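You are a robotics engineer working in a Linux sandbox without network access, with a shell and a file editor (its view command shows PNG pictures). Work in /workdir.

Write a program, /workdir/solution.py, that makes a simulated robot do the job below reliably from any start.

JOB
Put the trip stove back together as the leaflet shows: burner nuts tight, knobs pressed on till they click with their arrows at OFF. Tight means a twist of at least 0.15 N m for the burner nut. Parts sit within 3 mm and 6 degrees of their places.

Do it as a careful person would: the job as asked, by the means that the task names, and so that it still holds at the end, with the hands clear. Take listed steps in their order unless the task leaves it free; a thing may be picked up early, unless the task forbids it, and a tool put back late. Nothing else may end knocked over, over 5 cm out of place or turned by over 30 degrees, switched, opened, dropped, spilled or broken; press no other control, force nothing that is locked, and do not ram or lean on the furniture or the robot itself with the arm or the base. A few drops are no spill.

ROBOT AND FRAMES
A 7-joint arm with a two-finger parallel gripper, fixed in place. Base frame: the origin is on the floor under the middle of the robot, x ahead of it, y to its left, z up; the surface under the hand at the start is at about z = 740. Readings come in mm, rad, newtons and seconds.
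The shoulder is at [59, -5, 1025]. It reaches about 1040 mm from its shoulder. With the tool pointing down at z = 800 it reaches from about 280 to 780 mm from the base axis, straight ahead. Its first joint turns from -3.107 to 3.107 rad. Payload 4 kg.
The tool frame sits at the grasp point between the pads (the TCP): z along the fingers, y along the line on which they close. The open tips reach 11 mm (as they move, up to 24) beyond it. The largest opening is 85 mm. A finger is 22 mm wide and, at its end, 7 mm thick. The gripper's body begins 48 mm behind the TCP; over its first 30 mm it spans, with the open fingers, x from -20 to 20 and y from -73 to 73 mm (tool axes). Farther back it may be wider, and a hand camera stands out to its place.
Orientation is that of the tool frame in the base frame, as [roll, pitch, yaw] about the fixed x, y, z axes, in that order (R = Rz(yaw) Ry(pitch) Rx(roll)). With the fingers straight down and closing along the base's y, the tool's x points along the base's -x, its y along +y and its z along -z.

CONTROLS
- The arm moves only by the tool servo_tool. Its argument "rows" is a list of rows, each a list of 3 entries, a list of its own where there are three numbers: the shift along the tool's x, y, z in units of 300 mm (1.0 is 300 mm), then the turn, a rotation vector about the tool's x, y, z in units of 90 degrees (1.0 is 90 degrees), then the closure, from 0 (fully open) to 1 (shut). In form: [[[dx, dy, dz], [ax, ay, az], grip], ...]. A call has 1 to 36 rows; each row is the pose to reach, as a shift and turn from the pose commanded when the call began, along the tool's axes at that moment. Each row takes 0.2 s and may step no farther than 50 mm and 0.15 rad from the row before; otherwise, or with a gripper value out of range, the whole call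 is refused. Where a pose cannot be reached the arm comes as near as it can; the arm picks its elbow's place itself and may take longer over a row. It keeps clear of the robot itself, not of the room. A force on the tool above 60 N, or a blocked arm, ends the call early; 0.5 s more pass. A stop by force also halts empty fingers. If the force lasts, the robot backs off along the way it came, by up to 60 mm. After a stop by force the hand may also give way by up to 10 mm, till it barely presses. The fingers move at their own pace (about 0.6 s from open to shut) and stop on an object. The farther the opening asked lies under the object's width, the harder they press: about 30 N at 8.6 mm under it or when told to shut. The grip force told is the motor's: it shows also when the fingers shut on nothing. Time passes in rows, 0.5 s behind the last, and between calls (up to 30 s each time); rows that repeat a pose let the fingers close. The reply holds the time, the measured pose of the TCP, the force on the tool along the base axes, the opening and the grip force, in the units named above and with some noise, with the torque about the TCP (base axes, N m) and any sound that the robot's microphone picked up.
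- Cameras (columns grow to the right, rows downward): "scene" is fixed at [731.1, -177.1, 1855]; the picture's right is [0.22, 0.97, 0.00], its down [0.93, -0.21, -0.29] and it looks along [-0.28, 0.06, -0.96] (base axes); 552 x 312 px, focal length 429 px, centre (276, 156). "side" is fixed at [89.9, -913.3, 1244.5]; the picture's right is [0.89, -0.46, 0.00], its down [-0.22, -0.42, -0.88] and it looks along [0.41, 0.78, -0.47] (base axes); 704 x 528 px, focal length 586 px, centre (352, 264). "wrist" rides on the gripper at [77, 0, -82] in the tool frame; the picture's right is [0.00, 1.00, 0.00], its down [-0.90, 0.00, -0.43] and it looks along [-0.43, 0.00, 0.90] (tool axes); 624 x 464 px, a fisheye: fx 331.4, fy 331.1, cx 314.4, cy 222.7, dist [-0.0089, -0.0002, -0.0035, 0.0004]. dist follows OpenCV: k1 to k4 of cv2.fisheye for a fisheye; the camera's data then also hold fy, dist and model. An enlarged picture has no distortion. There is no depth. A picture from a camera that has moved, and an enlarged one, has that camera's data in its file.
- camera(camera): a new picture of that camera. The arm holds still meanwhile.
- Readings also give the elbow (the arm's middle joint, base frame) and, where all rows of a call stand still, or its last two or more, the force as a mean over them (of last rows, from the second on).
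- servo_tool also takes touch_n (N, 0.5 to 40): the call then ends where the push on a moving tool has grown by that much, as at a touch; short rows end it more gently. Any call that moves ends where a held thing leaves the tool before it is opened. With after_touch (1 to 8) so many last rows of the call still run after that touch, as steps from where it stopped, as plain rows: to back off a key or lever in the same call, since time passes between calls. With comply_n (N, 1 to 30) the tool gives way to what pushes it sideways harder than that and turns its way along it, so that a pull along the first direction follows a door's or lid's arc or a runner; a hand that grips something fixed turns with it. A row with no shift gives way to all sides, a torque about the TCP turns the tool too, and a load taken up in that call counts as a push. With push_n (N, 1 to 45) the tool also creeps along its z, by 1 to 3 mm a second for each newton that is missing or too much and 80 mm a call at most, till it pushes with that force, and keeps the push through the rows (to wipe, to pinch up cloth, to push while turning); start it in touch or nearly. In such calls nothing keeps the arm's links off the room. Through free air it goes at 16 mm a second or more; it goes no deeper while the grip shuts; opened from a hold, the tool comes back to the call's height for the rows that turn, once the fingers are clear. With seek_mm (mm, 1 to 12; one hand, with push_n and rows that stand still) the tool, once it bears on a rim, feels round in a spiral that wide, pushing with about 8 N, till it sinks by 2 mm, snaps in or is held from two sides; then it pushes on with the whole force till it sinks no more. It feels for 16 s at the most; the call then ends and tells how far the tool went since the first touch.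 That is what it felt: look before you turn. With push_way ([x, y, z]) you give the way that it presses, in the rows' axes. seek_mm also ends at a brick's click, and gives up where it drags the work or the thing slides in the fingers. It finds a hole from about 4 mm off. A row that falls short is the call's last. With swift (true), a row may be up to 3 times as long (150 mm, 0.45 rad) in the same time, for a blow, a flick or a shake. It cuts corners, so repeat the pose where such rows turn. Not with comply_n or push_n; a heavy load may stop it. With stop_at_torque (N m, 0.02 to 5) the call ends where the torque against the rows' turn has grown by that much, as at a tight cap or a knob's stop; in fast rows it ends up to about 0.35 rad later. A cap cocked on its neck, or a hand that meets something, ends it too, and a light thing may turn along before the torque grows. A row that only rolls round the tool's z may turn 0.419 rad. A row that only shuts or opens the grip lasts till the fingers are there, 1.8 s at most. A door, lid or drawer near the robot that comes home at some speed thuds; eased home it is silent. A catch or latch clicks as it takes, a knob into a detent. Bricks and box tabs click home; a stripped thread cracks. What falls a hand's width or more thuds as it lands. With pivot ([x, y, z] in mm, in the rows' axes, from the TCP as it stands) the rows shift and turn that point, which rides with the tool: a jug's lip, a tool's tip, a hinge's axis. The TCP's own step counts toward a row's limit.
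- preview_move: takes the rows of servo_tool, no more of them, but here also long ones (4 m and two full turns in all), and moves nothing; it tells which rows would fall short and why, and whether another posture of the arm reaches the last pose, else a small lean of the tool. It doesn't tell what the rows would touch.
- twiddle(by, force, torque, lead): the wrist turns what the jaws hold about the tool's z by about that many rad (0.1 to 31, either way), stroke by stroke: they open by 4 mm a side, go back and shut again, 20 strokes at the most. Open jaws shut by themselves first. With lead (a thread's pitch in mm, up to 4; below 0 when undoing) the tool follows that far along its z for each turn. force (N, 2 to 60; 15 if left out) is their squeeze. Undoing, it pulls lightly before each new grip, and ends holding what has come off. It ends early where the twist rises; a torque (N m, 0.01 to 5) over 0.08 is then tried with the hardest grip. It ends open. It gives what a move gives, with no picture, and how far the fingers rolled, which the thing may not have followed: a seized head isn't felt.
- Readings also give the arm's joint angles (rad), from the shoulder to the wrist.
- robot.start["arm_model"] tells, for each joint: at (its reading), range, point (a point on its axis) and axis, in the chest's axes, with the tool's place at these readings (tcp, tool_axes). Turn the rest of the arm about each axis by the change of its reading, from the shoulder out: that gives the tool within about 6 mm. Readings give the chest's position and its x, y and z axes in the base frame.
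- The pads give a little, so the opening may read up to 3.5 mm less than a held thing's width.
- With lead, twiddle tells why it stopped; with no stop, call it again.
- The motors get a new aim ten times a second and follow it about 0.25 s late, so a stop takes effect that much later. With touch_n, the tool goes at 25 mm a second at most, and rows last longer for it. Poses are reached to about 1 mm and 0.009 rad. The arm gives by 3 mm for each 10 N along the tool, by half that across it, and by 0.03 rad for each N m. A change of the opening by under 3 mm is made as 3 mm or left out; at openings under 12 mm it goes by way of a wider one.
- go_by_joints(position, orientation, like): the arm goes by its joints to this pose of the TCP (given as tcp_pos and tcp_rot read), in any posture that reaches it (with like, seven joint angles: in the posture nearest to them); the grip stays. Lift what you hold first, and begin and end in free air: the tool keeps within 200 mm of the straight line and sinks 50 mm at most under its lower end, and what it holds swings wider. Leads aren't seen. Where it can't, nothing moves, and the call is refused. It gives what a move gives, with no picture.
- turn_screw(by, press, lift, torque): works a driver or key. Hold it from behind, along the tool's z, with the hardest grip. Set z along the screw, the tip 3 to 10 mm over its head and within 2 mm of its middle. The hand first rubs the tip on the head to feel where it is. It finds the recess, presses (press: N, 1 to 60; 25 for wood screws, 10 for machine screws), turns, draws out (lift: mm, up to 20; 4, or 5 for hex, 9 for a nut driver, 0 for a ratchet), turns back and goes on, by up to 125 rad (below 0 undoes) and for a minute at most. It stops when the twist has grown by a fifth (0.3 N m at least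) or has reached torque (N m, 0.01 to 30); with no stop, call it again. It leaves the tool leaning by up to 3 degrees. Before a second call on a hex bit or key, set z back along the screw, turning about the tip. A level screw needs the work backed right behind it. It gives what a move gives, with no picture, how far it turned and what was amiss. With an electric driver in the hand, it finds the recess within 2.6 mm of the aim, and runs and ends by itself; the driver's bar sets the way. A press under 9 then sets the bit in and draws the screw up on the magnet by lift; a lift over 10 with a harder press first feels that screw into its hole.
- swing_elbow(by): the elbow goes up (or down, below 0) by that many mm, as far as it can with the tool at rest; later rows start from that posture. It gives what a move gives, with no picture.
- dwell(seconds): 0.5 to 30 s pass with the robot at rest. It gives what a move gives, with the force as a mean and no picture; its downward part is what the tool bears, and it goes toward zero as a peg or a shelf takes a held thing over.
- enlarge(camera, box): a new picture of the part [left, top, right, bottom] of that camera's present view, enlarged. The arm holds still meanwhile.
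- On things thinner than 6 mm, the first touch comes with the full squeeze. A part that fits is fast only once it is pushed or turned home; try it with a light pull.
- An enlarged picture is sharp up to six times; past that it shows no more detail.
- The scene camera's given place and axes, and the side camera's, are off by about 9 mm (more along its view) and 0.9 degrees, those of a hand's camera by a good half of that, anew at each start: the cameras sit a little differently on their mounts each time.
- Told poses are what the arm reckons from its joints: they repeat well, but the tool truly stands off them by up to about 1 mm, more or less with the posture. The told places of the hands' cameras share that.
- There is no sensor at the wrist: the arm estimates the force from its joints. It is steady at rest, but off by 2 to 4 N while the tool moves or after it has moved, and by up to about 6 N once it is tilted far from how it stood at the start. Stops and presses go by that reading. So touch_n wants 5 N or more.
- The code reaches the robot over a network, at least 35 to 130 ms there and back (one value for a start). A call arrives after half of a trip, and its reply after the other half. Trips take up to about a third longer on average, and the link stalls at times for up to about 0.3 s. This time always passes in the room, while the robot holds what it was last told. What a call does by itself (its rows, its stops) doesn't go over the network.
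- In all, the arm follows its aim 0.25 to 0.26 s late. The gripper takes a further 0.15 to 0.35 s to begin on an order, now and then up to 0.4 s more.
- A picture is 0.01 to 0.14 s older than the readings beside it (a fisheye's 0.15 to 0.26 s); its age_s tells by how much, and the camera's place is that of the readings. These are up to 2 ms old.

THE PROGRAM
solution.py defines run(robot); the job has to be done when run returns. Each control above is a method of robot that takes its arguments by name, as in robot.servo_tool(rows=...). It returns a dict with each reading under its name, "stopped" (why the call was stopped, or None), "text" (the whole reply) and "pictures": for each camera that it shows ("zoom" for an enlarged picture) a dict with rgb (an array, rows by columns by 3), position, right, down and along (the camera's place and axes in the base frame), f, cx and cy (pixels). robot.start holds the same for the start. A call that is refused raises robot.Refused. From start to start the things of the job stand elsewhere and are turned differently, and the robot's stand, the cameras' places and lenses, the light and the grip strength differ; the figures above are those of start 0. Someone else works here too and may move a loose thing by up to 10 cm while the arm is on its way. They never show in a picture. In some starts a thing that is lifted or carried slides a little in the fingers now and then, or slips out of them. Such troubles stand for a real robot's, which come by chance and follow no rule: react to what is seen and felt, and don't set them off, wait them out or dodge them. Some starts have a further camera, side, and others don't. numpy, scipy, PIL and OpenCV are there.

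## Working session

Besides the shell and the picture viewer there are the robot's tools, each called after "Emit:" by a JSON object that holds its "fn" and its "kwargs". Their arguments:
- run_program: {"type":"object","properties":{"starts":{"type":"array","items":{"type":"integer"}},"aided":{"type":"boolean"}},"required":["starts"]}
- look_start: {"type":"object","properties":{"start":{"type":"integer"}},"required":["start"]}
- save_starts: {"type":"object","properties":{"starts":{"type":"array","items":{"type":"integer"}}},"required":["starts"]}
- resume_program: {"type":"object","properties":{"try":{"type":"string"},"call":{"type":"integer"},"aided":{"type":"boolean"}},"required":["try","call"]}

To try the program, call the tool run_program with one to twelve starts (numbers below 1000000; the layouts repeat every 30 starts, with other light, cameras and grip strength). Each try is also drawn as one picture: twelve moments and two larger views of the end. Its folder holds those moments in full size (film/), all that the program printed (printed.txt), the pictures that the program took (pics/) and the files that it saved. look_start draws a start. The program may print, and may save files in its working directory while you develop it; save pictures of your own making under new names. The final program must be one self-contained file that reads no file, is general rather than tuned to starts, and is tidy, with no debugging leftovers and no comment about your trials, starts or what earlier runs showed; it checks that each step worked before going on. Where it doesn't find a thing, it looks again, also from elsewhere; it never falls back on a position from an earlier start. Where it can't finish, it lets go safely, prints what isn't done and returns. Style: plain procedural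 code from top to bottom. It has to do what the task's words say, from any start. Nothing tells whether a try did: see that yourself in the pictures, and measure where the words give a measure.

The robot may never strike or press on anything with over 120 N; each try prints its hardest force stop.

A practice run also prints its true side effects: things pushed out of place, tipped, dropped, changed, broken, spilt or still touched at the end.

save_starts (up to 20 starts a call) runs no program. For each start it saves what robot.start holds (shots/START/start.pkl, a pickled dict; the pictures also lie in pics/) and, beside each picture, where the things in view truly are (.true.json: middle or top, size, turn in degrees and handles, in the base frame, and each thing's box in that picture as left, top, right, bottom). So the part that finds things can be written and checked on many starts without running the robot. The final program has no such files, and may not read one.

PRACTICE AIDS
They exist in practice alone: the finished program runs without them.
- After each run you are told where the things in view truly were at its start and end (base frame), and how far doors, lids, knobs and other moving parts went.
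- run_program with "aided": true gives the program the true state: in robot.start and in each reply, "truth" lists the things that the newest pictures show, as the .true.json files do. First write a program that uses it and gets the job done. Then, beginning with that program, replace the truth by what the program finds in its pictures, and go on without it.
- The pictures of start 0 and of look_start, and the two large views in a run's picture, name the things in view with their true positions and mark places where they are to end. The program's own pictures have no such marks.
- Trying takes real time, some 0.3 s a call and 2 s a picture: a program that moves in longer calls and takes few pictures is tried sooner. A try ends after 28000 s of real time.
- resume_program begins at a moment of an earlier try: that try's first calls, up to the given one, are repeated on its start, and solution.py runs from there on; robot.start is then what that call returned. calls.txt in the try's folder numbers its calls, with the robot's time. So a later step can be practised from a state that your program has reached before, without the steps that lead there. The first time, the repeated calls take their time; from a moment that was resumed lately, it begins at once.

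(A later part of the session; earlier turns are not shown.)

```bash
cd /workdir && cat src/04_stove.py src/05_parts.py src/05b_strays.py
```

```text
# ---------------------------------------------------------------- finding the stove

def spot_stove(view):
    """The pose of the white rectangle that faces the robot, or None."""
    middle = view["tool"][0] * [1, 1, 0] + (TABLE_Z + STOVE_HEIGHT) * UP
    points, colours, seen = plan_view(view, middle, 640, 4.0)
    field = edge_field(cv2.GaussianBlur(np.log(colours[..., 2] + 20), (0, 0), 1.6), seen, 0.04, 1)
    whiteness = cv2.blur(colours[..., 2] / (colours[..., 0] + 10) * seen, (40, 40)) / (cv2.blur(seen * 1.0, (40, 40)) + 1e-3)
    best = (-1.0, None)
    for yaw in bearing(middle) - np.pi / 2 + np.arange(-1.3, 1.3, 0.04):
        score = votes(field, STOVE_OUTLINE, yaw, 4.0, 1) * whiteness
        cell = np.unravel_index(score.argmax(), score.shape)
        if score[cell] > best[0]:
            best = score[cell], (points[cell], about_z(yaw))
    pose = fit([view], STOVE_OUTLINE, best[1], (20, 20, 10, 0.02, 0.02, 0.05), (20, 12, 6, 3))
    share, good = support(view, STOVE_OUTLINE, pose, 2.0)
    return (pose[0], about_z(yaw_of(pose[1]))) if share > 0.45 and good > 0.7 else None


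def calibrate():
    """Fits the stove's pose and the true place of the hand's camera to views of the white top."""
    views = []
    for x, y, z, turn, lean in ((0, -60, 280, 0, -0.23), (-115, 0, 135, 1.57, 0), (0, -20, 110, 0, 0.3),
                                (115, 0, 135, -1.57, 0), (0, 0, 110, 0, -0.42)):
        goal = on_stove(x, y, z), attitude(back_heading() + turn, lean)
        follow(between(S.aim, goal) + [goal] * 2)
        views.append(look())
    quality = solve_calibration(views)
    bare = np.array([[x, y, 0] for x in (-180, -20, 20, 180) for y in (-30, 0, 30, 55)])
    S.white = np.median(sample(views[0], project(views[0], S.stove[0] + bare @ S.stove[1].T)[None])[0], axis=0)
    return views if quality > 0.7 else None


def solve_calibration(views):
    rough = S.stove
    slack = np.array([6, 6, 6, 0.01, 0.01, 0.01, 20, 20, 20, 0.05])

    def unpack(amounts):
        values = amounts * slack
        return values[:6], shifted(rough, np.r_[values[6:9], 0, 0, values[9]])

    def errors(amounts, found):
        fix, stove = unpack(amounts)
        return np.concatenate([misfit(view, edges, stove, corrected(view["camera"], fix))
                               for view, edges in zip(views, found)] + [0.3 * amounts])

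    seen = [fit([view], STOVE_OUTLINE, rough, (10, 10, 10, 0.02, 0.02, 0.02), (16, 8, 3)) for view in views]
    amounts = np.zeros(10)
    for reach in (3.0, 2.0, 1.5):
        found = [clear_edges(view, STOVE_OUTLINE, pose, reach) for view, pose in zip(views, seen)]
        amounts = least_squares(errors, amounts, args=(found,), loss="soft_l1" if reach > 2 else "cauchy", f_scale=0.4).x
        S.fix, S.stove = unpack(amounts)
        seen = [S.stove] * len(views)
    return np.mean([support(view, STOVE_OUTLINE, S.stove, 1.0)[1] for view in views])


def find_stove():
    """Finds the stove and calibrates the camera on it. Gives the views that were taken of it."""
    for heading in (0.25, -0.3, 0.8, -0.85, 1.35):
        S.stove, S.fix = None, np.zeros(6)
        go_home(heading)
        S.stove = spot_stove(look())
        views = None if S.stove is None else calibrate()
        if views:
            return views
    raise GiveUp("the stove was not found")


def open_outline(view, held):
    """The stretches of the stove's outline that no screen hides."""
    points = S.stove[0] + STOVE_OUTLINE[:, :3] @ S.stove[1].T
    lines = points[:, None] + (view["camera"][0] - points)[:, None] * np.linspace(0, 1, 80)[:, None]
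    screens = [part["pose"] for part in S.mounted if part["kind"] == SCREEN]
    screens += [held_pose(held)] if held is not None and held["kind"] == SCREEN else []
    hidden = np.zeros(len(points), bool)
    for position, axes in screens:
        hidden |= (abs((lines - position) @ axes - 54 * UP) < [94, 6, 58]).all(-1).any(-1)
    return STOVE_OUTLINE[~hidden]


def stove_in_place(held):
    view = look()
    outline = open_outline(view, held)
    share, good = support(view, outline, S.stove, 1.8)
    return share * len(outline) < 25 or good > 0.4


def overview():
    return on_stove(0, -60, 280), attitude(back_heading(), -0.23)


def find_stove_again(held):
    """Looks at the stove from above. If it has moved, the parts on it have gone along."""
    travel(overview(), held)
    if stove_in_place(held):
        return
    old, S.stove = S.stove, None
    new = spot_stove(look())
    S.stove = old if new is None else (np.array([*new[0][:2], old[0][2]]), new[1])
    travel(overview(), held)
    view = look()
    S.stove = fit([view], open_outline(view, held), S.stove, (5, 5, 0, 0, 0, 0.02), (6, 3, 1.5))
    for part in S.mounted:
        position, axes = grip_of(old, part["pose"])
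        part["pose"] = on_stove(*position), S.stove[1] @ axes


def viewpoint(point, distance, slants=(0, 0.12, -0.12, 0.25, -0.25, 0.37, 0.5, 0.62)):
    """A pose from which the camera looks down on a point, at the first of the slants that is within reach."""
    heading = bearing(point)
    poses = []
    for slant in slants:
        axes = attitude(heading, -0.23 - slant)
        eye = point + about_z(heading) @ [-distance * np.sin(slant), 0, distance * np.cos(slant)]
        poses.append((eye - axes @ S.mount[0], axes))
    return min(poses, key=reach_fault)


def begin(robot):
    S.robot, S.now, S.lens = robot, robot.start, robot.start["pictures"]["wrist"]
    S.aim = tool_pose()
    S.closure = 0.0
    first, second = S.now["arm_model"]["point"][:2]
    S.shoulder = S.now["chest position"] + np.array([first[0], first[1], second[2]]) @ S.now["chest axes"]
    eye, axes = told_camera(S.lens)
    S.mount = (eye - S.aim[0]) @ S.aim[1], S.aim[1].T @ axes
    S.fix, S.stove, S.loose, S.mounted, S.held = np.zeros(6), None, [], [], None


# ---------------------------------------------------------------- finding the parts

def outline_of(kind):
    spec = KINDS[kind]
    if kind in ROUND:
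        return np.vstack([circle(radius, z, FOOT if z < 2 else ANY) for radius, z in spec["circles"]])
    if kind == LYING_BAR:
        legs = [[x + 3.5 * side, -y, 5, side, 0, 0, ANY] for x in (-70, 70) for side in (-1, 1) for y in range(12, 52, 2)]
        feet = [[x + side, -57, 5, 0, -1, 0, ANY] for x in (-70, 70) for side in (-1, -0.5, 0, 0.5, 1)]
        return np.vstack([rectangle(78, 6, 8, 5), rectangle(78, 6, 1, 5, FOOT), legs, feet])
    (length, width), rounding = spec["half"], spec["rounding"]
    z = spec["height"] - rounding
    sides = [[x, side * width, z, 0, side, 0, ANY] for x in np.arange(4 - length, length - 3, 2.5) for side in (-1, 1)]
    ends = [[side * (length - rounding + rounding * np.cos(a)), (width - rounding) * a + rounding * np.sin(a), z,
             side * np.cos(a), np.sin(a), 0, ANY] for a in np.linspace(-0.7, 0.7, 9) for side in (-1, 1)]
    if kind == BAR:
        ends = [[side * length, y, z, side, 0, 0, ANY] for y in np.linspace(-2.5, 2.5, 9) for side in (-1, 1)]
    return np.array(sides + ends)


OUTLINES = {kind: outline_of(kind) for kind in KINDS}
RIMS = {kind: circle(*spec["circles"][0]) if kind in ROUND else OUTLINES[kind] for kind, spec in KINDS.items()}
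ARROW = polygon([(-15.5, 0), (-2.3, -3.85), (-2.3, 3.85)], 24.5, 1, WHITE)
KNOB_OUTLINE = np.vstack([OUTLINES[KNOB], ARROW])


def colours_at(view, pose, points):
    """The colours, against the stove's white, of those of a part's points that are in sight."""
    points = pose[0] + points @ pose[1].T
    return ((sample(view, project(view, points)[None])[0] + 2) / S.white)[in_sight(view, points)]


def right_colour(view, kind, pose):
    rim, inward = RIMS[kind], KINDS[kind]["half"][1] * (1 if kind in RACKED else 0.3)
    colours = colours_at(view, pose, rim[:, :3] - inward * rim[:, 3:6])
    if not len(colours):
        return False
    red, blue = np.median(colours[:, ::2] / colours[:, 1:2], axis=0)
    return {PAN: red < 1.5 and blue > 0.65, BRASS: blue < 0.65, COPPER: red > 1.2 and blue < 0.8,
            KNOB: red > 1.35 and blue > 0.74, SCREEN: red < 0.92}.get(kind, 0.85 < red < 1.27 and blue > 0.8)


def arrow_pose(view, pose):
    """A knob's pose, turned so that the arrow in the model lies on the white one."""
    def contrast(axes):
        white = colours_at(view, (pose[0], axes), np.array([[-x, y, 24.5] for x in (4, 6, 8, 10) for y in (-1, 0, 1)]))
        red = colours_at(view, (pose[0], axes), np.array([[x, y, 24.5] for x in (1, 5, 9) for y in (-2, 2)]))
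        return np.mean(white[:, 1]) - np.mean(red[:, 1]) if len(white) > 6 and len(red) else -1

    axes = max((pose[1] @ about_z(turn) for turn in np.arange(0, 2 * np.pi, 0.07)), key=contrast)
    return fit([view], KNOB_OUTLINE, (pose[0], axes), (1, 1, 0, 0, 0, 0.1), (1.5, 0.8))


def find_kind(view, kind, middle, half, yaws=(0.0,), least=0.58):
    """Upright parts of a kind that stand at the level of middle, within half of it; the best first."""
    rim = RIMS[kind]
    distance = np.linalg.norm(middle + rim[0, 2] * UP - view["camera"][0])
    cell = float(np.clip(distance / 280, 0.7, 1.3))
    points, colours, seen = plan_view(view, middle + rim[0, 2] * UP, half + KINDS[kind]["half"][0] + 3, cell)
    field = edge_field(cv2.GaussianBlur(np.log(colours + 20), (0, 0), 0.8), seen, 0.02, 2)
    scores = np.array([votes(field, rim, yaw, cell, 2) for yaw in yaws])
    score = scores.max(0) * (np.linalg.norm((points - middle)[..., :2], axis=-1) <= half)
    rows, columns = np.nonzero((score >= least) & (score >= cv2.dilate(score, np.ones((9, 9)))))
    found = []
    for row, column in sorted(zip(rows, columns), key=lambda at: -score[at])[:60]:
        pose = points[row, column] - rim[0, 2] * UP, about_z(yaws[scores[:, row, column].argmax()])
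        part = dict(kind=kind, pose=pose, score=score[row, column], distance=np.linalg.norm(pose[0] - view["camera"][0]))
        if not any(overlap(part, other) for other in found) and right_colour(view, kind, pose):
            slack = (2, 2, 0, 0, 0, 0) if kind in ROUND else (5, 2, 0, 0, 0, 0.03)
            part["pose"] = fit([view], OUTLINES[kind], pose, slack, (2.0, 1.0))
            found.append(part)
    return found


def footprint(kind, pose):
    """A part as a box with rounded corners: x, y, yaw, half sizes without the rounding, rounding, top."""
    length, width = KINDS[kind]["half"]
    return [*pose[0][:2], yaw_of(pose[1]), length - width, 0, width, pose[0][2] + KINDS[kind]["height"]]


def side_distance(points, boxes):
    """How far each of the points lies beside each of the boxes."""
    boxes = np.array(boxes, float)
    way = (points[..., 0, None] - boxes[:, 0] + 1j * (points[..., 1, None] - boxes[:, 1])) * np.exp(-1j * boxes[:, 2])
    x, y = abs(way.real) - boxes[:, 3], abs(way.imag) - boxes[:, 4]
    return np.hypot(x.clip(0), y.clip(0)) + np.minimum(np.maximum(x, y), 0) - boxes[:, 5]


def overlap(part, other):
    room = KINDS[part["kind"]]["half"][1] + (12 if part["kind"] == other["kind"] and part["kind"] in RACKED else -4)
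    return side_distance(part["pose"][0], [footprint(other["kind"], other["pose"])])[0] < room


def missing(kind):
    return (4 if kind in RACKED else 2) - sum(part["kind"] == kind for part in S.mounted)


def table_point(point, kind=PAN):
    """The point under this one at which a loose part's foot lies."""
    return np.array([point[0], point[1], S.stove[0][2] - STOVE_HEIGHT + KINDS[kind].get("rack", 0)])


def note_parts(view, kinds, middle, half):
    """Brings the list of loose parts up to date with what a view shows round a point of the table."""
    for kind in [kind for kind in kinds if missing(kind)]:
        yaws = np.arange(0, np.pi, 0.05) if kind in RACKED else (0.0,)
        for part in find_kind(view, kind, table_point(middle, kind), half, yaws):
            if side_distance(part["pose"][0], [stove_boxes()[0]])[0] > (60 if kind == SCREEN else 0):
                note(part)


def note(part):
    """Of two finds in the same spot, the clearer and nearer one stays."""
    rivals = [other for other in S.loose if overlap(part, other) or overlap(other, part)]
    if all(trust(other) <= trust(part) for other in rivals):
        S.loose = [other for other in S.loose if not any(other is rival for rival in rivals)] + [part]


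def trust(part):
    return part["score"] - part["distance"] / 1000 + 0.15 * (part["kind"] == PAN)


def forget(part):
    S.loose = [other for other in S.loose if other is not part]


def find_leaflet(views):
    """The middle of the leaflet's lower edge and its axes: a grey patch that no view sees through."""
    grey = None
    for view in views:
        points, colours, seen = plan_view(view, on_stove(0, 260, -STOVE_HEIGHT), 480, 4.0)
        ratio = np.where(seen, np.minimum((colours[..., 2] + 2) / (colours[..., 0] + 2) * S.white[0] / S.white[2], 0.9), 9)
        grey = ratio if grey is None else np.minimum(grey, ratio)
    field = edge_field(cv2.GaussianBlur(np.minimum(grey, 0.9).astype(np.float32), (0, 0), 1.2), grey < 9, 0.02, 1)
    behind = (points - S.stove[0]) @ S.stove[1][:, 1] > 190
    best = 0.15, (on_stove(0, 140, -STOVE_HEIGHT), S.stove[1]), 330
    for yaw in yaw_of(S.stove[1]) + np.arange(-0.5, 0.5, 0.04):
        score = votes(field, rectangle(208, 95, 0, 6), yaw, 4.0, 1) * behind
        cell = np.unravel_index(score.argmax(), score.shape)
        if score[cell] > best[0]:
            best = score[cell], (points[cell] - about_z(yaw) @ [0, 95, 0], about_z(yaw)), 215
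    S.leaflet = best[1:]


def survey(kinds, again=False):
    """Looks over the table from above; again: from other places than the first time."""
    views = []
    for x, y, z, distance, half in SECOND_SURVEY if again else FIRST_SURVEY:
        racks = z > 0
        if racks and not any(kind in RACKED for kind in kinds):
            continue
        travel(viewpoint(on_stove(x, y, z), distance))
        views.append(look())
        note_parts(views[-1], [kind for kind in kinds if (kind in RACKED) == racks], on_stove(x, y), half)
    return views


# ---------------------------------------------------------------- finding a part that has fallen

def middle_of(kind, pose):
    return pose[0] + pose[1][:, 2] * KINDS[kind]["height"] / 2


def is_known(kind, pose):
    """Whether a pose is, near enough, that of a part which is on the lists."""
    return any(np.linalg.norm(middle_of(kind, pose) - middle_of(part["kind"], part["pose"])) < 9
               for part in S.loose + S.mounted if part["kind"] == kind)


def find_fallen_round(kind, views, point, half):
    """A round part that may lie tilted, on the stove or on another part, or None."""
    seeds = []
    for view in views:
        for level in (0, 12, 55, 67, 79, 91):
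            seeds += find_kind(view, kind, table_point(point) + level * UP, half, least=0.33)[:4]
    found = []
    for seed in sorted((seed for seed in seeds if not is_known(kind, seed["pose"])), key=lambda seed: -seed["score"])[:14]:
        for tilt in ((0, 0), (0.25, 0), (-0.25, 0), (0, 0.25), (0, -0.25)):
            pose = shifted(seed["pose"], np.r_[0, 0, 0, tilt, 0.0])
            pose = fit(views, OUTLINES[kind], pose, (5, 5, 12, 0.2, 0.2, 0), (5, 2.5, 1.2))
            score = agreement(views, OUTLINES[kind], pose, 0.7) - 0.1 * tilt_of(pose[1])
            if score > 0.5 and not is_known(kind, pose) and any(right_colour(view, kind, pose) for view in views):
                found.append(dict(kind=kind, pose=pose, score=score))
    return max(found, key=lambda part: part["score"], default=None)


def paint_volume(kind, views, corner, counts, cell):
    """For each cell of a block of space, how deep it lies in the patches of a kind's colour in all views."""
    points = corner + cell * np.stack(np.meshgrid(*map(np.arange, counts), indexing="ij"), -1).reshape(-1, counts[2], 3)
    depths = []
    for view in views:
        red, green, blue = np.moveaxis((view["image"] + 6) / S.white, -1, 0)
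        paint = (red < 0.9 * green if kind == SCREEN else (blue > 0.85 * red) & (red > 0.85 * green) & (green < 0.55)).astype(np.uint8)
        depth = cv2.distanceTransform(paint, cv2.DIST_L2, 5) - cv2.distanceTransform(1 - paint, cv2.DIST_L2, 5)
        depth = sample(dict(image=depth), project(view, points)) * np.linalg.norm(points - view["camera"][0], axis=-1) / view["f"]
        depths.append(np.where(in_sight(view, points), depth.clip(-12, 5), np.nan))
    seen = np.isfinite(depths).sum(0)
    return np.where(seen > 1, np.nansum(depths, 0) / np.maximum(seen, 1), -4).reshape(counts), points.reshape(*counts, 3)


def find_fallen_bar(views, point, half):
    """A bar that may lie anyhow, or None: many guesses, each bettered by small random steps."""
    cell, corner = 3.0, table_point(point) - [half + 80, half + 80, 3]
    volume, points = paint_volume(BAR, views, corner, (int((half + 80) / 1.5),) * 2 + (50,), cell)
    known = [footprint(part["kind"], part["pose"]) for part in S.loose + S.mounted if part["kind"] in (BAR, PLATE)]
    dark = np.argwhere(volume > -4)
    for box in known:
        places = points[tuple(dark.T)]
        volume[tuple(dark[(side_distance(places, [box])[:, 0] < 4) & (abs(places[:, 2] - box[6] + 6) < 26)].T)] = -4
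    rail = np.array([[x, 0, 0] for x in np.linspace(-74, 74, 13)])
    shape = np.vstack([rail, [[x, 0, -z] for x in (-70, 70) for z in np.linspace(12, 54, 6)]])

    def scores(guesses, model):
        axes = Rotation.from_euler("xyz", guesses[:, 3:]).as_matrix()
        places = (guesses[:, None, :3] + model @ axes.transpose(0, 2, 1) - corner) / cell
        return map_coordinates(volume, np.moveaxis(places, -1, 0), order=1, cval=-12).mean(1)

    seeds, random = points[volume > 1.5], np.random.default_rng(0)
    if not len(seeds):
        return None
    guesses = np.hstack([random.choice(seeds, 150000), random.uniform([0, -0.7, 0], [0, 0.7, np.pi], (150000, 3))])
    guesses = np.repeat(guesses[np.argsort(-scores(guesses, rail))[:250]], 12, 0)
    guesses[:, 3] = random.uniform(-np.pi, np.pi, len(guesses))
    for size in np.geomspace(7, 0.2, 120):
        tries = guesses + size * random.normal(size=guesses.shape) * (random.random(guesses.shape) < 0.4) * [1, 1, 1, 0.04, 0.015, 0.015]
        old, new = scores(guesses, shape), scores(tries, shape)
        guesses = np.where((new > old)[:, None], tries, guesses)[np.argsort(-np.maximum(old, new))[:int(len(old) * 0.98)]]
    kind, axes = BAR, Rotation.from_euler("xyz", guesses[0, 3:]).as_matrix()
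    if tilt_of(axes) > 0.85:
        side = np.copysign(1, axes[2, 1])
        kind, axes = LYING_BAR, axes @ [[-side, 0, 0], [0, 0, side], [0, 1, 0]]
    pose = guesses[0, :3] - (57 if kind == BAR else 5) * axes[:, 2], axes
    pose = fit(views, OUTLINES[kind], pose, (2, 2, 2, 0.15 * (kind != BAR), 0.03, 0.02), (4, 2.5, 1.5))
    score = agreement(views, OUTLINES[kind], pose, 1.0)
    return dict(kind=kind, pose=pose, score=score) if score > 0.55 and not is_known(kind, pose) else None
```

```bash
cd /workdir && cat src/06_plan.py src/07_take.py
```

```text
# ---------------------------------------------------------------- keeping clear of things

def stove_boxes():
    local = [(0, 0, 208, 123, 2, 0), (218, 40, 6, 20, 2, -8), (0, 112, 198, 6, 2, 24)]
    local += [(x, y, 5, 6, 3, 24) for x in (-200.5, 200.5) for y in (-79, 100)]
    local += [(x, y, 0, 0, 9, 12) for x, y in SOCKETS] + [(x, y, 0, 0, 4, 13) for x, y in STEMS]
    local += [(x, y, 0, 0, radius, top) for x, y in POSTS for radius, top in ((9, 32), (3, STUD_TIP))]
    return [[*on_stove(x, y)[:2], yaw_of(S.stove[1]), a, b, rounding, S.stove[0][2] + top]
            for x, y, a, b, rounding, top in local]


def obstacles(but=None):
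    parts = [part for part in S.loose + S.mounted if part is not but]
    racks = [[*part["pose"][0][:2], yaw_of(part["pose"][1]), 80, 16, 10, part["pose"][0][2] + 22]
             for part in S.loose if part["kind"] in RACKED]
    return np.array(stove_boxes() + racks + [footprint(part["kind"], part["pose"]) for part in parts])


def hand_shape(opening, held=None):
    """Balls (x, y, z, radius) in the tool's frame that fill the hand and the part that it holds."""
    half, tip = opening / 2, tip_length(opening)
    finger = [(x, half + 3.5, tip - 3.5, 4) for x in (-7.5, 0, 7.5)] + [(x, half + 4.5, tip - 20, 5.5) for x in (-6, 6)]
    finger += [(x, half + 9, tip - 40, 9) for x in (-4, 4)]
    finger += [(0, half + 19, tip - 54, 14), (0, 34 + 0.27 * opening, -60, 18), (0, 20, -68, 22)]
    balls = [(x, side * y, z, radius) for x, y, z, radius in finger for side in (-1, 1)]
    balls += [(0, 0, -115, 46), (0, 0, -175, 48), (0, 0, -240, 52), (0, 0, -310, 65), (*(S.mount[0] - 10 * UP), 28)]
    if held is not None:
        rim = RIMS[held["kind"]][::5, :3] * [1, 1, 0]
        balls += [(*point, 2) for point in held["grip"][0] + (np.vstack([rim, -rim, rim / 2]) + 2 * UP) @ held["grip"][1].T]
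    return np.array(balls, float)


def ball_places(poses, shape):
    return np.array([position + shape[:, :3] @ axes.T for position, axes in poses])


def room_gap(poses, shape):
    """The least distance to the leaflet and to the end of the stretch of table that is looked over."""
    places = ball_places(poses, shape)
    (origin, axes), half = S.leaflet
    x, y, z = np.moveaxis((places - origin) @ axes, -1, 0)
    leaflet = np.maximum.reduce([abs(x) - half, (0.5 * z - y) / 1.12, y - 200, z - 290])
    return (np.minimum(leaflet, 650 + (places - S.stove[0]) @ S.stove[1][:, 0]) - shape[:, 3]).min()


def clearance(poses, shape, boxes):
    places = ball_places(poses, shape)
    beside, over = side_distance(places, boxes), places[..., 2, None] - boxes[:, 6]
    gaps = np.hypot(beside.clip(0), over.clip(0)) + np.minimum(np.maximum(beside, over), 0) - shape[:, 3, None]
    return min(gaps.min(), room_gap(poses, shape))


def route(stops, shape, margin):
    """Poses through the stops, raised where something is in the way and kept within reach."""
    poses = [stops[0]] + [pose for a, b in zip(stops, stops[1:]) for pose in between(a, b, 14)]
    places, boxes = ball_places(poses, shape), obstacles()
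    room = (shape[:, 3, None] + margin) ** 2 - side_distance(places, boxes).clip(0) ** 2
    floors = np.where(room > 0, boxes[:, 6] + np.sqrt(room.clip(0)), 0).max(-1)
    floors = np.maximum(floors, S.stove[0][2] - STOVE_HEIGHT + margin + shape[:, 3])
    heights = np.array([pose[0][2] for pose in poses]) + (floors - places[..., 2]).max(1).clip(0)
    heights = np.array([heights[max(0, i - 4):i + 5].max() for i in range(len(poses))])
    heights = np.minimum(np.maximum.accumulate(heights), np.maximum.accumulate(heights[::-1])[::-1])
    path = []
    for i in [*range(0, len(poses) - 1, 3), len(poses) - 1]:
        position, axes = np.array([*poses[i][0][:2], heights[i]]), poses[i][1]
        span = wrist_of((position, axes)) - S.shoulder
        limits = np.sqrt(np.maximum(np.square(WRIST_RANGE) - span[2] ** 2, 170 ** 2))
        position[:2] += span[:2] * (np.clip(np.hypot(*span[:2]), *limits) / np.hypot(*span[:2]) - 1)
        path.append((position, axes))
    return path + [stops[-1]]


def travel(goal, held=None):
    """Takes the hand, with what it holds, to a pose by a way that is free. True if it got there."""
    shape = hand_shape(max(S.now["grip_width"], (1 - S.closure) * FULL_OPENING), held)
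    ends = [(pose[0] - S.stove[0]) @ S.stove[1] for pose in (S.aim, goal)]
    choices = [[S.aim, goal]]
    for (x, y, z), axes in zip(ends, (S.aim[1], goal[1])):
        if y > 40:
            choices += [[S.aim, (on_stove(x + shift, 20, z), axes), goal] for shift in (0, -50)]
    margin = 16 if held is None else 12 + depth_of(held["kind"])
    paths = [route(stops, shape, margin) for stops in choices]
    path = min(paths, key=lambda poses: len(poses) + max(0, 30 - room_gap(poses[2:-2] or poses, shape)))
    rows = []
    for pose in path:
        last = rows[-1] if rows else S.aim
        way = pose[0] - last[0]
        if np.linalg.norm(way) + 100 * np.linalg.norm(pose[1] - last[1]) > 0.01:
            rest = 2 if abs(way[2]) > 8 > np.hypot(*way[:2]) else 0
            rows += [last] * rest + between(last, pose, 40) if way[2] < 0 else between(last, pose, 40) + [pose] * rest
    arrived = follow(rows + [goal] * 2)
    if arrived and catch_up():
        arrived = follow(between(S.aim, goal) + [goal])
    return arrived


def depth_of(kind):
    """How far the fingers reach down a part: so far it may slide and still be held."""
    return KINDS[kind]["height"] - KINDS[kind]["tips"]


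def holding(kind, pose, lean):
    """The tool's pose that holds a part, heading along its x. The pads take a screen wholly under its bead."""
    spec, axes = KINDS[kind], pose[1] @ attitude(0, lean)
    aside = np.clip(20 * lean, -4, 4) if spec["height"] < 12 else 0
    corner = 11 * abs(np.sin(lean)) * (-1 if kind == SCREEN else 1)
    tips = pose[0] + pose[1] @ [-aside, 0, spec["tips"] + corner]
    return tips - axes[:, 2] * tip_length(spec["width"]), axes


def grip_of(tool, pose):
    """A part's pose in the tool's frame."""
    return (pose[0] - tool[0]) @ tool[1], tool[1].T @ pose[1]


def carrying(pose, grip):
    """The tool's pose that puts a gripped part at a pose."""
    axes = pose[1] @ grip[1].T
    return pose[0] - axes @ grip[0], axes


def lifted(pose, height, line=UP):
    return pose[0] + height * line, pose[1]


def plan_grasp(part, place, avoid=()):
    """The best way to take a part and set it at a place: the tool's pose at the part, the opening to
    come with, and the part's pose as it is taken and as it is to stand."""
    kind, (position, axes) = part["kind"], part["pose"]
    width, yaw, circuit = KINDS[kind]["width"], yaw_of(axes), np.arange(-3, 3, 0.2)
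    if kind == KNOB:
        ways = [(0, turn, yaw_of(place[1]) + turn) for turn in circuit]
    elif kind in ROUND:
        ways = [(0, back_heading() + turn - yaw, back_heading()) for turn in circuit]
    elif kind in RACKED:
        ways = [(0, turn, yaw_of(place[1]) + other) for turn in (0, np.pi) for other in (0, np.pi)]
    else:
        ways = [(along, turn, yaw_of(place[1]) + turn + other)
                for along in (0, -20, 20, -40, 40) for turn in (0, np.pi) for other in (0, -0.5, 0.5)]
    boxes, lift = obstacles(part), 40 if kind == SCREEN else 80
    best = (np.inf,)
    for along, turn, final in ways:
        taken, placed = (position + along * axes[:, 0], axes @ about_z(turn)), (place[0], about_z(final))
        for lean in sorted(np.arange(-0.48, 0.41, 0.04), key=abs):
            pick, put = holding(kind, taken, lean), holding(kind, placed, lean)
            cost = (60 if kind in ROUND else 400) * abs(lean) + 3 * abs(wrap(yaw + turn - final)) + abs(along) / 5
            cost += 4 * abs(wrap(final - back_heading())) + 20 * sum(abs(wrap(yaw + turn - other)) < 0.5 for other in avoid)
            cost += 10 * sum(reach_fault(pose) for pose in (pick, lifted(pick, lift), put, lifted(put, 70)))
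            for spare in (16, 12, 9):
                if cost >= best[0]:
                    break
                gap = clearance([pick, lifted(pick, 30)], hand_shape(width + spare), boxes)
                gap = min(gap, clearance([put], hand_shape(width + 8)[10:], boxes))
                total = cost + (16 - spare) + 0.5 * max(0, 20 - gap) + 10 * max(0, 5 - gap)
                if total < best[0]:
                    best = total, pick, width + spare, taken, placed
    return best[1:]


def hover(pick, part):
    """A pose over a grasp from which the camera sees all of the part."""
    rim = part["pose"][0] + RIMS[part["kind"]][:, :3] @ part["pose"][1].T
    shape, boxes = hand_shape(KINDS[part["kind"]]["width"] + 16), obstacles()
    choices = [(pick[0] + height * UP - back * pick[1][:, 0] * [1, 1, 0], pick[1])
               for height in (65, 90, 125) for back in (0, 25, 50)]
    return min(choices, key=lambda pose: 10 * reach_fault(pose) + 0.05 * np.linalg.norm(pose[0] - pick[0])
               + 60 * behind_stove(camera_at(pose)[0], rim).mean() + max(0, 15 - clearance([pose], shape, boxes)))


# ---------------------------------------------------------------- taking a part

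def top_of(kind, pose):
    return pose[0] + pose[1][:, 2] * KINDS[kind]["height"]


def look_at(kind, pose):
    return look(top_of(kind, pose), KINDS[kind]["half"][0] * 1.15 + 10)


def in_hand(kind):
    """Whether the shut jaws are on a part of a kind. If they seem not to be, they are read once more at rest."""
    def felt():
        return abs(S.now["grip_width"] - KINDS[kind]["width"]) < 3.5 and S.now["grip_width"] > 1.5 and S.now["grip_force"] > 8

    if not felt():
        say("unsure", kind, S.now["grip_width"], S.now["grip_force"])
        pause()
    return felt()


def alike(kind):
    return RACKED if kind in RACKED else ROUND


def choose(kind):
    """The loose part of a kind to take next. Looks round the table when none is known."""
    for again in (False, True, None):
        known = sorted((part for part in S.loose if part["kind"] == kind), key=lambda part: -part["score"])
        if known:
            return min(known[:missing(kind)], key=lambda part: np.linalg.norm(part["pose"][0] - S.shoulder) - 60 * part["score"])
        if again is not None:
            survey(alike(kind), again)
    raise GiveUp(f"no loose {kind} was found")


def closer_look(part, pick):
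    """Looks at a part from just over it. Gives it as it lies now, or None if it is not there."""
    kind, (position, axes) = part["kind"], part["pose"]
    travel(hover(pick, part))
    view = look(top_of(kind, part["pose"]), KINDS[kind]["half"][0] + 55)
    forget(part)
    if kind in RACKED:
        found = find_kind(view, kind, position, 60, yaw_of(axes) + np.arange(-0.1, 0.11, 0.025), 0.5)
        for other in found:
            note(other)
        found = [other for other in found if abs((other["pose"][0] - position) @ axes[:, 1]) < 16]
    else:
        note_parts(view, [other for other in alike(kind) if other != kind], position, 85)
        found = find_kind(view, kind, position, 30, least=0.45)
    if not found:
        return None
    fresh = found[0]
    if kind == KNOB:
        fresh["pose"] = arrow_pose(view, fresh["pose"])
    S.loose = [other for other in S.loose if not overlap(fresh, other) and not overlap(other, fresh)] + [fresh]
    return fresh


def look_round(point, kind):
    """Searches the table round a point from higher up."""
    travel(viewpoint(table_point(point, kind) + KINDS[kind]["height"] * UP, 290))
    note_parts(look(), alike(kind), point, 220)


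def look_about(point, distance, radius=0.0):
    """Three views of a point: from either side and from the robot's. With a radius, they are enlarged."""
    shape, boxes, views = hand_shape(FULL_OPENING), obstacles(), []
    S.closure = 0.0
    for side in (-0.37, 0, 0.37):
        slants = {} if side else dict(slants=(0.3, 0.2, 0.45, 0.1, 0.6, -0.1, -0.25))
        poses = [viewpoint(point, distance + more, **slants) for more in (0, 30, 60, 100)]
        poses = [lifted(pose, side * distance, pose[1][:, 1]) for pose in poses]
        travel(min(poses, key=lambda pose: max(0, 25 - clearance([pose], shape, boxes))))
        views.append(look(point, radius) if radius else look())
    return views


def seen_near(kind, pose, thorough=False):
    """The pose of a part that stands at about a pose, or None. thorough: judged from three sides."""
    starts = [(0, y, 0) for y in ((0, -3, 3) if kind in RACKED else (0,))]
    if thorough:
        views = look_about(top_of(kind, pose), 220, KINDS[kind]["half"][0] * 1.15 + 10)
        starts += [(0, y, z) for y, z in ((0, 4), (-6, 0), (6, 0))]
        slack = (2, 2, 3, 0, 0.02, 0.02) if kind in RACKED else (2, 2, 3, 0.03, 0.03, 0)
    else:
        views = [look_at(kind, pose)]
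        slack = (2, 2, 0, 0, 0, 0.01) if kind in RACKED else (2, 2, 1, 0, 0, 0)
    seen, score = best_fit(views, OUTLINES[kind], pose, starts, slack, 0.8 if thorough else 0.6)
    say("there", kind, thorough, grip_of(pose, seen)[0], "%.2f" % score)
    return seen if score > (0.55 if thorough else 0.4) else None


def is_there(kind, pose, thorough=False):
    """Looks whether a part stands at a pose. A bar or a screen may lean a little in its sockets or its slot."""
    seen = seen_near(kind, pose, thorough)
    return seen is not None and (abs(grip_of(pose, seen)[0]) < [3, 6 if kind in RACKED else 3, 3.5]).all()


def make_room(part, opening):
    """With the open fingers round a screen's bead, tips it in its slot away from a close neighbour."""
    across = part["pose"][1][:, 1]
    gaps = [(other["pose"][0] - part["pose"][0]) @ across for other in S.loose if other["kind"] == SCREEN and other is not part]
    shift = sum(np.sign(gap) * np.clip(34 + opening / 2 - abs(gap), 0, 7) for gap in gaps)
    say("room", np.array(gaps), shift)
    if abs(shift) > 1:
        lower_to(S.aim[0][2] - 28, 7)
        move(S.aim[0] - shift * across)


def grasp(part, plan):
    """Takes a part and draws it out of its rack. Gives what is held, or None."""
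    kind, fallen = part["kind"], "fallen" in part
    pick, opening, taken, placed = plan
    line = taken[1][:, 2]
    above = lifted(pick, depth_of(kind) + 8, line)
    S.closure = 1 - opening / FULL_OPENING
    if np.linalg.norm(above[1] - S.aim[1]) > 0.3 or np.hypot(*(above[0] - S.aim[0])[:2]) > 8:
        travel(lifted(above, 22, line))
    settle(*above)
    if kind == SCREEN and not fallen:
        make_room(part, opening)
    elif kind in ROUND and not fallen and not is_there(kind, taken):
        rise(40)
        return None
    short = lower_to(pick[0][2], 7, line)
    say("grasp", kind, "short %.1f" % short, (S.now["stopped"] or "")[:20], "lean %.2f" % -np.arcsin(pick[1][:, 0] @ line), "open", opening, "FALLEN" * fallen)
    if short < (16 if kind == SCREEN else 3 + 2 * fallen):
        if S.now["stopped"]:
            rise(1.2)
        jaws(0)
    say("shut", S.now["grip_width"], S.now["grip_force"], S.now["ft_force"])
    if not in_hand(kind):
        jaws(opening)
        move(*lifted(S.aim, depth_of(kind) + 30, line))
        return None
    grip = grip_of(tool_pose(), taken)[0] * [1, 0, 1], grip_of(pick, taken)[1]
    forget(part)
    if kind not in ROUND or fallen:
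        rise(28, step=10)
    S.held = dict(kind=kind, grip=grip, pitch=np.arcsin(pick[1][:, 0] @ line), fallen=fallen,
                  origin=part.get("origin", taken), placed=grip_of(S.stove, placed))
    return S.held


def let_go(kind):
    jaws(KINDS[kind]["width"] + {BAR: 7, SCREEN: 22}.get(kind, 10))
    rise(depth_of(kind) + 36)
    pause()
    S.held = None


def set_down(held, pose):
    """Sets a held part down on the table, or in its rack, where it feels for a screen's slot."""
    kind, (position, axes) = held["kind"], pose
    for y in (0, 3.5, -3.5, 0) if kind == SCREEN else (0,):
        goal = carrying((position + y * axes[:, 1], axes), held["grip"])
        if not travel(lifted(goal, depth_of(kind) + 30), held) and not in_hand(kind):
            break
        settle(*lifted(goal, depth_of(kind) + 25))
        if lower_to(goal[0][2] - 5, 8) < 9:
            break
    let_go(kind)


def fetch(kind, place, avoid):
    """Finds a loose part and takes it. Gives what is held, or None."""
    part = choose(kind)
    plan = plan_grasp(part, place, avoid)
    for _ in range(3):
        S.closure = 1 - min(FULL_OPENING, KINDS[kind]["width"] + 16) / FULL_OPENING
        fresh = closer_look(part, plan[0])
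        if fresh is None:
            look_round(part["pose"][0], kind)
            return None
        shift = (fresh["pose"][0] - part["pose"][0]) @ part["pose"][1]
        part, plan = fresh, plan_grasp(fresh, place, avoid)
        if np.hypot(*shift[:2]) < 12 and (kind in ROUND or abs(shift[1]) < 4):
            break
    avoid.append(yaw_of(plan[2][1]))
    return grasp(part, plan)
```

```bash
cd /workdir && cat src/08_set.py src/09_job.py src/dev.py
```

```text
# ---------------------------------------------------------------- setting a part in

def held_pose(held):
    position, axes = tool_pose()
    return position + axes @ held["grip"][0], axes @ held["grip"][1]


def measure_round(held):
    """Looks at a round part in the hand and corrects its pose in the tool's frame."""
    kind, known = held["kind"], held_pose(held)
    view, outline = look_at(kind, known), OUTLINES[kind]
    expected = known[0], view["tool"][1] @ FLIP @ Rotation.from_rotvec([0, held["pitch"], 0]).as_matrix()
    level, level_score = best_fit([view], outline, expected, [(0, 0, 0), (-3, 0, 0), (3, 0, 0)], (3, 1, 0, 0, 0, 0), 0.3)
    slid, slid_score = best_fit([view], outline, level, [(0, 0, 0), (-2, 0, -3), (-4, 0, -6)], (4, 1, 4, 0, 0.08, 0), 0.3)
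    shift, turn = grip_of(expected, slid)
    moved = slid_score > level_score + 0.08 and (abs(shift[2]) > 2.5 or abs(turn[0, 2]) > 0.07)
    say("in hand", kind, grip_of(expected, level)[0], "%.2f" % level_score, shift, "%.1f %.2f" % (np.degrees(turn[0, 2]), slid_score), "MOVED" * bool(moved))
    if max(level_score, slid_score) < 0.4:
        return
    pose = slid if moved else level
    if moved:
        held["pitch"] += np.arcsin(turn[0, 2])
    held["grip"] = grip_of(view["tool"], (pose[0], pose[1] @ expected[1].T @ known[1]))
    held["grip"][0][1] = 0


def measure_end(held, starts):
    """Looks where the end of a held bar or screen is and corrects its pose in the tool's frame."""
    kind, known = held["kind"], held_pose(held)
    outline, forward = OUTLINES[kind], np.sign(held["grip"][1][0, 0])
    end = outline[outline[:, 0] * forward > KINDS[kind]["half"][0] - 18]
    view = look(top_of(kind, known) + forward * KINDS[kind]["half"][0] * known[1][:, 0], 25)
    pose, score = best_fit([view], end, known, [(x, 0, 0) for x in starts], (2, 1, 0, 0, 0, 0), 0.4)
    say("end", kind, grip_of(known, pose)[0], "%.2f" % score)
    if score > 0.6:
        held["grip"][0][0] = grip_of(view["tool"], pose)[0][0]


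def grip_anew(held):
    """Stands a bar or a screen on the bare top between the burners and takes it again, which levels it
    and takes out a slide."""
    kind, heading = held["kind"], back_heading()
    spot = on_stove(0, -15), about_z(heading if held["grip"][1][0, 0] > 0 else heading + np.pi)
    goal = carrying(spot, held["grip"])
    if not travel(lifted(goal, depth_of(kind) + 14), held):
        return
    gap = lower_to(goal[0][2] - 5, 16)
    if not in_hand(kind):
        return
    move([*S.aim[0][:2], tool_pose()[0][2] - 0.5])
    jaws(KINDS[kind]["width"] + 6)
    lower_to(holding(kind, spot, -held["pitch"])[0][2], 7)
    jaws(0)
    pause()
    old = held["grip"][0].copy()
    held["grip"][0][2] += (held_pose(held)[0][2] - spot[0][2]) / np.cos(held["pitch"])
    measure_end(held, (0, -4, 4, -8, 8))
    say("stood gap %.1f" % gap, old, held["grip"][0], S.now["grip_width"])


def insert(held):
    """Lowers a held part on to its place. Gives how far over its seat it has come to rest, or None if it
    does not go in or has left the hand."""
    kind, racked, placed = held["kind"], held["kind"] in RACKED, held["placed"]
    entry = KINDS[kind]["entry"]
    for attempt, offset in enumerate([(0, 0), (0, 0), (1.4, 0), (-1.4, 0), (0, 1.6), (0, -1.6), (0, 0)]):
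        if racked and (attempt or held["fallen"] or kind == SCREEN and S.now["grip_width"] > 4.5 or dev_force(kind, attempt)):
            grip_anew(held)
        aim = on_stove(*(placed[0] + placed[1] @ [*offset, 0])), S.stove[1] @ placed[1]
        arrived = in_hand(kind) and travel(lifted(carrying(aim, held["grip"]), entry + depth_of(kind) + 8), held)
        if not in_hand(kind):
            return None
        if not arrived or not attempt and not stove_in_place(held):
            say("ASTRAY", arrived, S.now["stopped"])
            find_stove_again(held)
            continue
        measure_end(held, (0,)) if racked else measure_round(held)
        goal = carrying(aim, held["grip"])
        if racked:
            move(*lifted(goal, entry + depth_of(kind) + 6))
            lower_to(goal[0][2] + entry + 8, 7)
        if not S.now["stopped"]:
            settle(*lifted(goal, entry + (8 if racked else depth_of(kind) + 6)), held["grip"][0] * racked)
            say("settled", grip_of(aim, held_pose(held))[0], np.degrees(Rotation.from_matrix(grip_of(aim, held_pose(held))[1]).as_rotvec()))
            lower_to(goal[0][2] - 4, 12 if racked else 8)
        gap = tool_pose()[0][2] - goal[0][2]
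        say("insert", kind, offset, "gap %.1f" % gap, (tool_pose()[0] - goal[0])[:2], S.now["ft_force"], S.now["grip_width"], (S.now["stopped"] or "")[:20])
        if kind == NUT and 7.5 < gap < 14 and in_hand(kind):
            follow([S.aim] * 4, push_n=10, seek_mm=4)
            gap = tool_pose()[0][2] - goal[0][2]
            say("seek", "gap %.1f" % gap, (tool_pose()[0] - goal[0])[:2], S.now["stopped"])
        if not in_hand(kind):
            return None
        if gap < {NUT: 7.5, BAR: 9, SCREEN: 15}.get(kind, 5):
            return gap
        rise(entry + 10, step=10)
    return None


def twiddle(by, torque):
    """Turns the nut between the jaws. Gives how far the fingers rolled."""
    S.now = S.robot.twiddle(by=by, force=15, torque=torque, lead=1)
    S.aim, S.closure = tool_pose(), 1 - S.now["grip_width"] / FULL_OPENING
    say("twiddle", by, torque, S.now["tcp_pos"], S.now["tcp_rot"], S.now["text"].split("1.0]]")[-1].replace("\n", " | "))
    return S.now["fingers rolled"]


def tighten(place, gap):
    """Runs a nut that sits on its stud down the thread and draws it tight. True if it stopped as a tight one does."""
    S.closure = 1 - (KINDS[NUT]["width"] + 9) / FULL_OPENING
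    tool = holding(NUT, (place[0] + (gap + 1.5) * UP, about_z(back_heading())), 0)
    travel(lifted(tool, 30))
    settle(*lifted(tool, 14))
    settle(*tool)
    turned, tight = 0.0, False
    for _ in range(6):
        rolled = twiddle(float(np.clip(41 - turned, 4, 14)), 0.2)
        turned += rolled
        tight = bool(S.now["stopped"]) and (turned > 33 or rolled < 0.5)
        if tight:
            twiddle(1.5, 0.4)
            break
        settle(np.array([*tool[0][:2], tool[0][2] - min(turned, 39) / (2 * np.pi)]), S.aim[1])
    rise(25)
    move(*lifted(tool, 40))
    pause()
    return tight


def arrow_error(place):
    """How far the arrow of the knob at a place is turned from OFF."""
    view = look_at(KNOB, place)
    pose = arrow_pose(view, fit([view], OUTLINES[KNOB], place, (1, 1, 2, 0, 0, 0), (2.5, 1.2, 0.6)))
    say("arrow %.1f" % np.degrees(wrap(yaw_of(pose[1]) - yaw_of(place[1]))))
    return wrap(yaw_of(pose[1]) - yaw_of(place[1]))


def press_knob(place):
    """Takes a knob that sits on its stem by the rib, turns its arrow to OFF and presses it on. True if it clicked."""
    off = yaw_of(place[1])
    down = place[0] + (15.5 + tip_length(10)) * UP
    for _ in range(6):
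        S.closure = 1 - 22 / FULL_OPENING
        travel((down + 30 * UP, attitude(off)))
        error = arrow_error(place)
        heading, turn = off + wrap(2 * error) / 2, np.clip(error, -1, 1)
        settle(down + 18 * UP, attitude(heading))
        if lower_to(down[2], 7) < 4:
            jaws(0)
        say("rib", S.now["grip_width"], tool_pose()[0] - down, S.now["ft_force"])
        if abs(S.now["grip_width"] - 10) < 2:
            move(S.aim[0], attitude(heading - turn))
            for force in (12, 24, 32, 40) if turn == error else ():
                follow([S.aim] * 6, push_n=force)
                say("press", force, tool_pose()[0] - down, S.now["ft_force"], S.now["text"].split("heard")[1:])
                if "heard" in S.now["text"]:
                    jaws(22)
                    rise(45)
                    pause()
                    catch_up()
                    return abs(arrow_error(place)) < np.radians(5)
        jaws(22)
        rise(45)
        pause()
        catch_up()
    return False


# ---------------------------------------------------------------- putting a fallen part right

def find_fallen(kind, points):
    """Searches round one point after another for a part that is on no list, and takes a closer look at it."""
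    find = find_fallen_bar if kind == BAR else partial(find_fallen_round, kind)
    for point in points:
        part = find(look_about(table_point(point) + 40 * UP, 280), point, 190)
        say("search", kind, point, part)
        if part is not None:
            middle = middle_of(part["kind"], part["pose"])
            return find(look_about(middle, 220, KINDS[kind]["half"][0] + 45), middle, 25) or part
    return None


def stand_up(part):
    """Takes a bar that lies with its legs to the left, turns the hand on its side and so stands the bar
    in the last pair of sockets. True if it has let go of it there."""
    taken = part["pose"][0], part["pose"][1] @ about_z(np.pi)
    standing = on_stove(*BAR_PLACES[-1][:2], 57) + 5 * S.stove[1][:, 0], S.stove[1] @ [[0, 0, -1], [1, 0, 0], [0, -1, 0]]
    for lean in (-0.2, -0.3, -0.4, -0.5, -0.6, -0.7):
        pick = holding(LYING_BAR, taken, lean)
        if np.linalg.norm(wrist_of(carrying(standing, grip_of(pick, taken))) - S.shoulder) < 660:
            break
    held = grasp(part, (pick, 28, taken, taken))
    if held is None:
        return False
    travel(lifted(carrying(standing, held["grip"]), 45), held)
    for x, z in ((0, 0), (0, 2.5), (0, -2.5), (2.5, 0), (-2.5, 0), (5, 0), (-5, 0)):
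        if not in_hand(LYING_BAR) or catch_up():
            break
        goal = carrying(shifted(standing, np.array([x, 0, z, 0, 0, 0.0])), held["grip"])
        settle(*lifted(goal, 24), held["grip"][0] + held["grip"][1] @ [0, 57, 5])
        say("standing", grip_of(standing, held_pose(held))[0], np.degrees(Rotation.from_matrix(grip_of(standing, held_pose(held))[1]).as_rotvec()), S.now["joint angles"])
        short = lower_to(goal[0][2] + 5, 10)
        say("stand", x, z, lean, "%.1f" % short, S.now["ft_force"], S.now["stopped"])
        if short < 4 and in_hand(LYING_BAR):
            jaws(24)
            move(*lifted(S.aim, -45, S.aim[1][:, 2]), step=15)
            rise(120)
            S.held = None
            return True
        rise(16, step=8)
        pause()
    rise(90)
    if in_hand(LYING_BAR):
        set_down(held, taken)
    return False


def stands_again(kind, pose):
    """Looks whether a bar or a screen stands in the cups or the slot at a pose, and lists it as loose if so."""
    seen = seen_near(kind, pose, thorough=True)
    if seen is None or abs(seen[0][2] - pose[0][2]) > 5:
        return False
    S.loose.append(dict(kind=kind, pose=(np.array([*seen[0][:2], pose[0][2]]), about_z(yaw_of(seen[1]))), score=9, distance=0))
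    return True


def recover(kind, origin, place, point):
    """Searches for a part that has gone astray near a point and sets it where it can be taken as before.
    A bar or a screen that stood askew is kept in the hand and given back."""
    avoid = []
    lay_by = on_stove(-330, -20, -STOVE_HEIGHT), S.stove[1] @ about_z(-np.pi / 2)
    if kind in RACKED and np.hypot(*(point - origin[0])[:2]) < 170 and stands_again(kind, origin):
        return None
    for _ in range(0 if kind == SCREEN else 9):
        part = find_fallen(kind, [point, (point + origin[0]) / 2, origin[0], on_stove(0, 0)])
        if part is None:
            return None
        position, axes = part["pose"]
        flat = position[2] < table_point(position)[2] + 3 and tilt_of(axes) < 0.35
        say("FALLEN", part["kind"], grip_of(S.stove, part["pose"])[0], "tilt %.0f" % np.degrees(tilt_of(axes)), "score %.2f" % part["score"], flat)
        if flat:
            part["pose"] = table_point(position), about_z(yaw_of(axes))
        if flat and kind in ROUND:
            note(dict(part, distance=200))
            return None
        part.update(fallen=True, origin=origin)
        offset, turn = grip_of(lay_by, part["pose"])
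        if flat and kind == BAR and np.linalg.norm(offset) < 70 and abs(yaw_of(turn)) < 0.7:
            stood = stand_up(part)
            point = tool_pose()[0]
            if stood and stands_again(BAR, place_of(BAR, BAR_PLACES[-1])):
                return None
            continue
        plan = plan_grasp(part, origin if kind in ROUND else place if part["kind"] in RACKED else lay_by, avoid)
        held = grasp(part, plan)
        if held is None:
            avoid.append(yaw_of(plan[2][1]))
        elif part["kind"] in RACKED:
            return held
        else:
            set_down(held, plan[3])
        point = tool_pose()[0]
    return None


# ---------------------------------------------------------------- the job

def place_of(kind, spot):
    return on_stove(*spot[:2], KINDS[kind]["seat"]), S.stove[1] @ about_z(spot[2])


def fasten(kind, place, gap):
    """Tightens a nut or presses a knob on; the other parts just sit. gap: how far over its seat the part is."""
    return tighten(place, gap) if kind == NUT else press_knob(place) if kind == KNOB else True


def mount(kind, spot):
    """Fetches a part of a kind, sets it at its spot on the stove and makes sure that it is there."""
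    held, avoid = None, []
    for _ in range(12):
        held = held or fetch(kind, place_of(kind, spot), avoid)
        if held is None:
            continue
        gap = insert(held)
        if gap is None and in_hand(kind):
            say("STUCK", kind, S.now["stopped"])
            set_down(held, held["origin"])
        else:
            if gap is None: say("LOST", kind, S.now["stopped"])
            let_go(kind)
        point, place = tool_pose()[0], place_of(kind, spot)
        done = gap is not None and fasten(kind, place, gap) and (kind in ROUND or gap < 2.5) and is_there(kind, place)
        if not done and np.hypot(*(point - place[0])[:2]) < 120:
            say("NOT SEATED", kind)
            done = is_there(kind, place, thorough=True) and fasten(kind, place, 0)
        if done:
            S.mounted.append(dict(kind=kind, pose=place))
            return
        held, avoid = recover(kind, held["origin"], place, point), []
    raise GiveUp(f"a {kind} could not be mounted")


def steps():
    """The leaflet's steps in their order: a kind of part and its spot on the stove (x, y, turn)."""
    burners = [(kind, (x, y, np.pi / 2)) for kind in (PAN, BRASS, COPPER, PLATE, NUT) for x, y in POSTS[::-1]]
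    return (burners + [(KNOB, (x, y, np.pi / 2)) for x, y in STEMS[::-1]]
            + [(BAR, spot) for spot in BAR_PLACES] + [(SCREEN, spot) for spot in SCREEN_PLACES])


def withdraw():
    """Puts down what is still held and takes the hand clear."""
    if S.held is not None and in_hand(S.held["kind"]):
        set_down(S.held, S.held["origin"])
    rise(max(0.0, TABLE_Z + 260 - S.aim[0][2]))
    jaws(FULL_OPENING)


def run(robot):
    begin(robot)
    to_do = dev_steps(steps())
    try:
        views = find_stove()
        say("stove", S.stove[0], np.degrees(yaw_of(S.stove[1])), S.fix[:3], np.degrees(S.fix[3:]))
        S.leaflet = (on_stove(0, 140, -STOVE_HEIGHT), S.stove[1]), 330
        find_leaflet(views + survey(ROUND + RACKED))
        say("found", {kind: sum(part["kind"] == kind for part in S.loose) for kind in KINDS})
        while to_do:
            mount(*to_do[0])
            to_do.pop(0)
        print("The stove is put together.")
    except (GiveUp, robot.Refused) as reason:
        print(f"Stopped: {reason}.\nNot mounted: " + ", ".join(kind for kind, _ in to_do))
    withdraw()


# ================= development only
import pickle, time
DEVLOG = []
_look = look
def look(at=None, radius=0.0):
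    import inspect
    view = _look(at, radius)
    rec = {k: v for k, v in view.items() if k not in ("image", "rgb")}
    rec.update(png=cv2.imencode(".png", view["rgb"], [cv2.IMWRITE_PNG_COMPRESSION, 1])[1], tag=[f.function for f in inspect.stack(0)[1:4] if f.function not in ("look_at", "look_about")][0], t=S.now["t"], zoom=at is not None, at=at,
               truth=S.now.get("truth"), joints=S.now["joint angles"],
               state={k: v for k, v in vars(S).items() if k not in ("robot", "now", "lens")})
    with open("log.pkl", "ab") as f:
        pickle.dump(rec, f)
    return view
def say(*a):
    if a and str(a[0]) in ("LOST", "STUCK", "NOT SEATED", "ASTRAY", "FALLEN", "DROP", "stand"):
        print("[%6.1f]" % S.now["t"], *[str(x)[:40] for x in a])
    with open("say.txt", "a") as f:
        print("[%6.1f]" % S.now["t"], *a, file=f)
np.set_printoptions(precision=2, suppress=True, linewidth=200)
_begin = begin
def begin(robot):
    class R:
        Refused = robot.Refused
        start = robot.start
        def __getattr__(self, name):
            def call(**k):
                r = getattr(robot, name)(**k)
                if "tcp_pos" in r:
                    with open("calls.pkl", "ab") as f:
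                        pickle.dump((name, k, {a: b for a, b in r.items() if a != "pictures"}), f)
                    if "heard" in r["text"]:
                        say("HEARD", name, r["text"].split("heard")[1].split("\n")[0])
                return r
            return call
    _begin(R())
def dev_steps(s):
    return s
def dev_force(kind, attempt):
    return False
```

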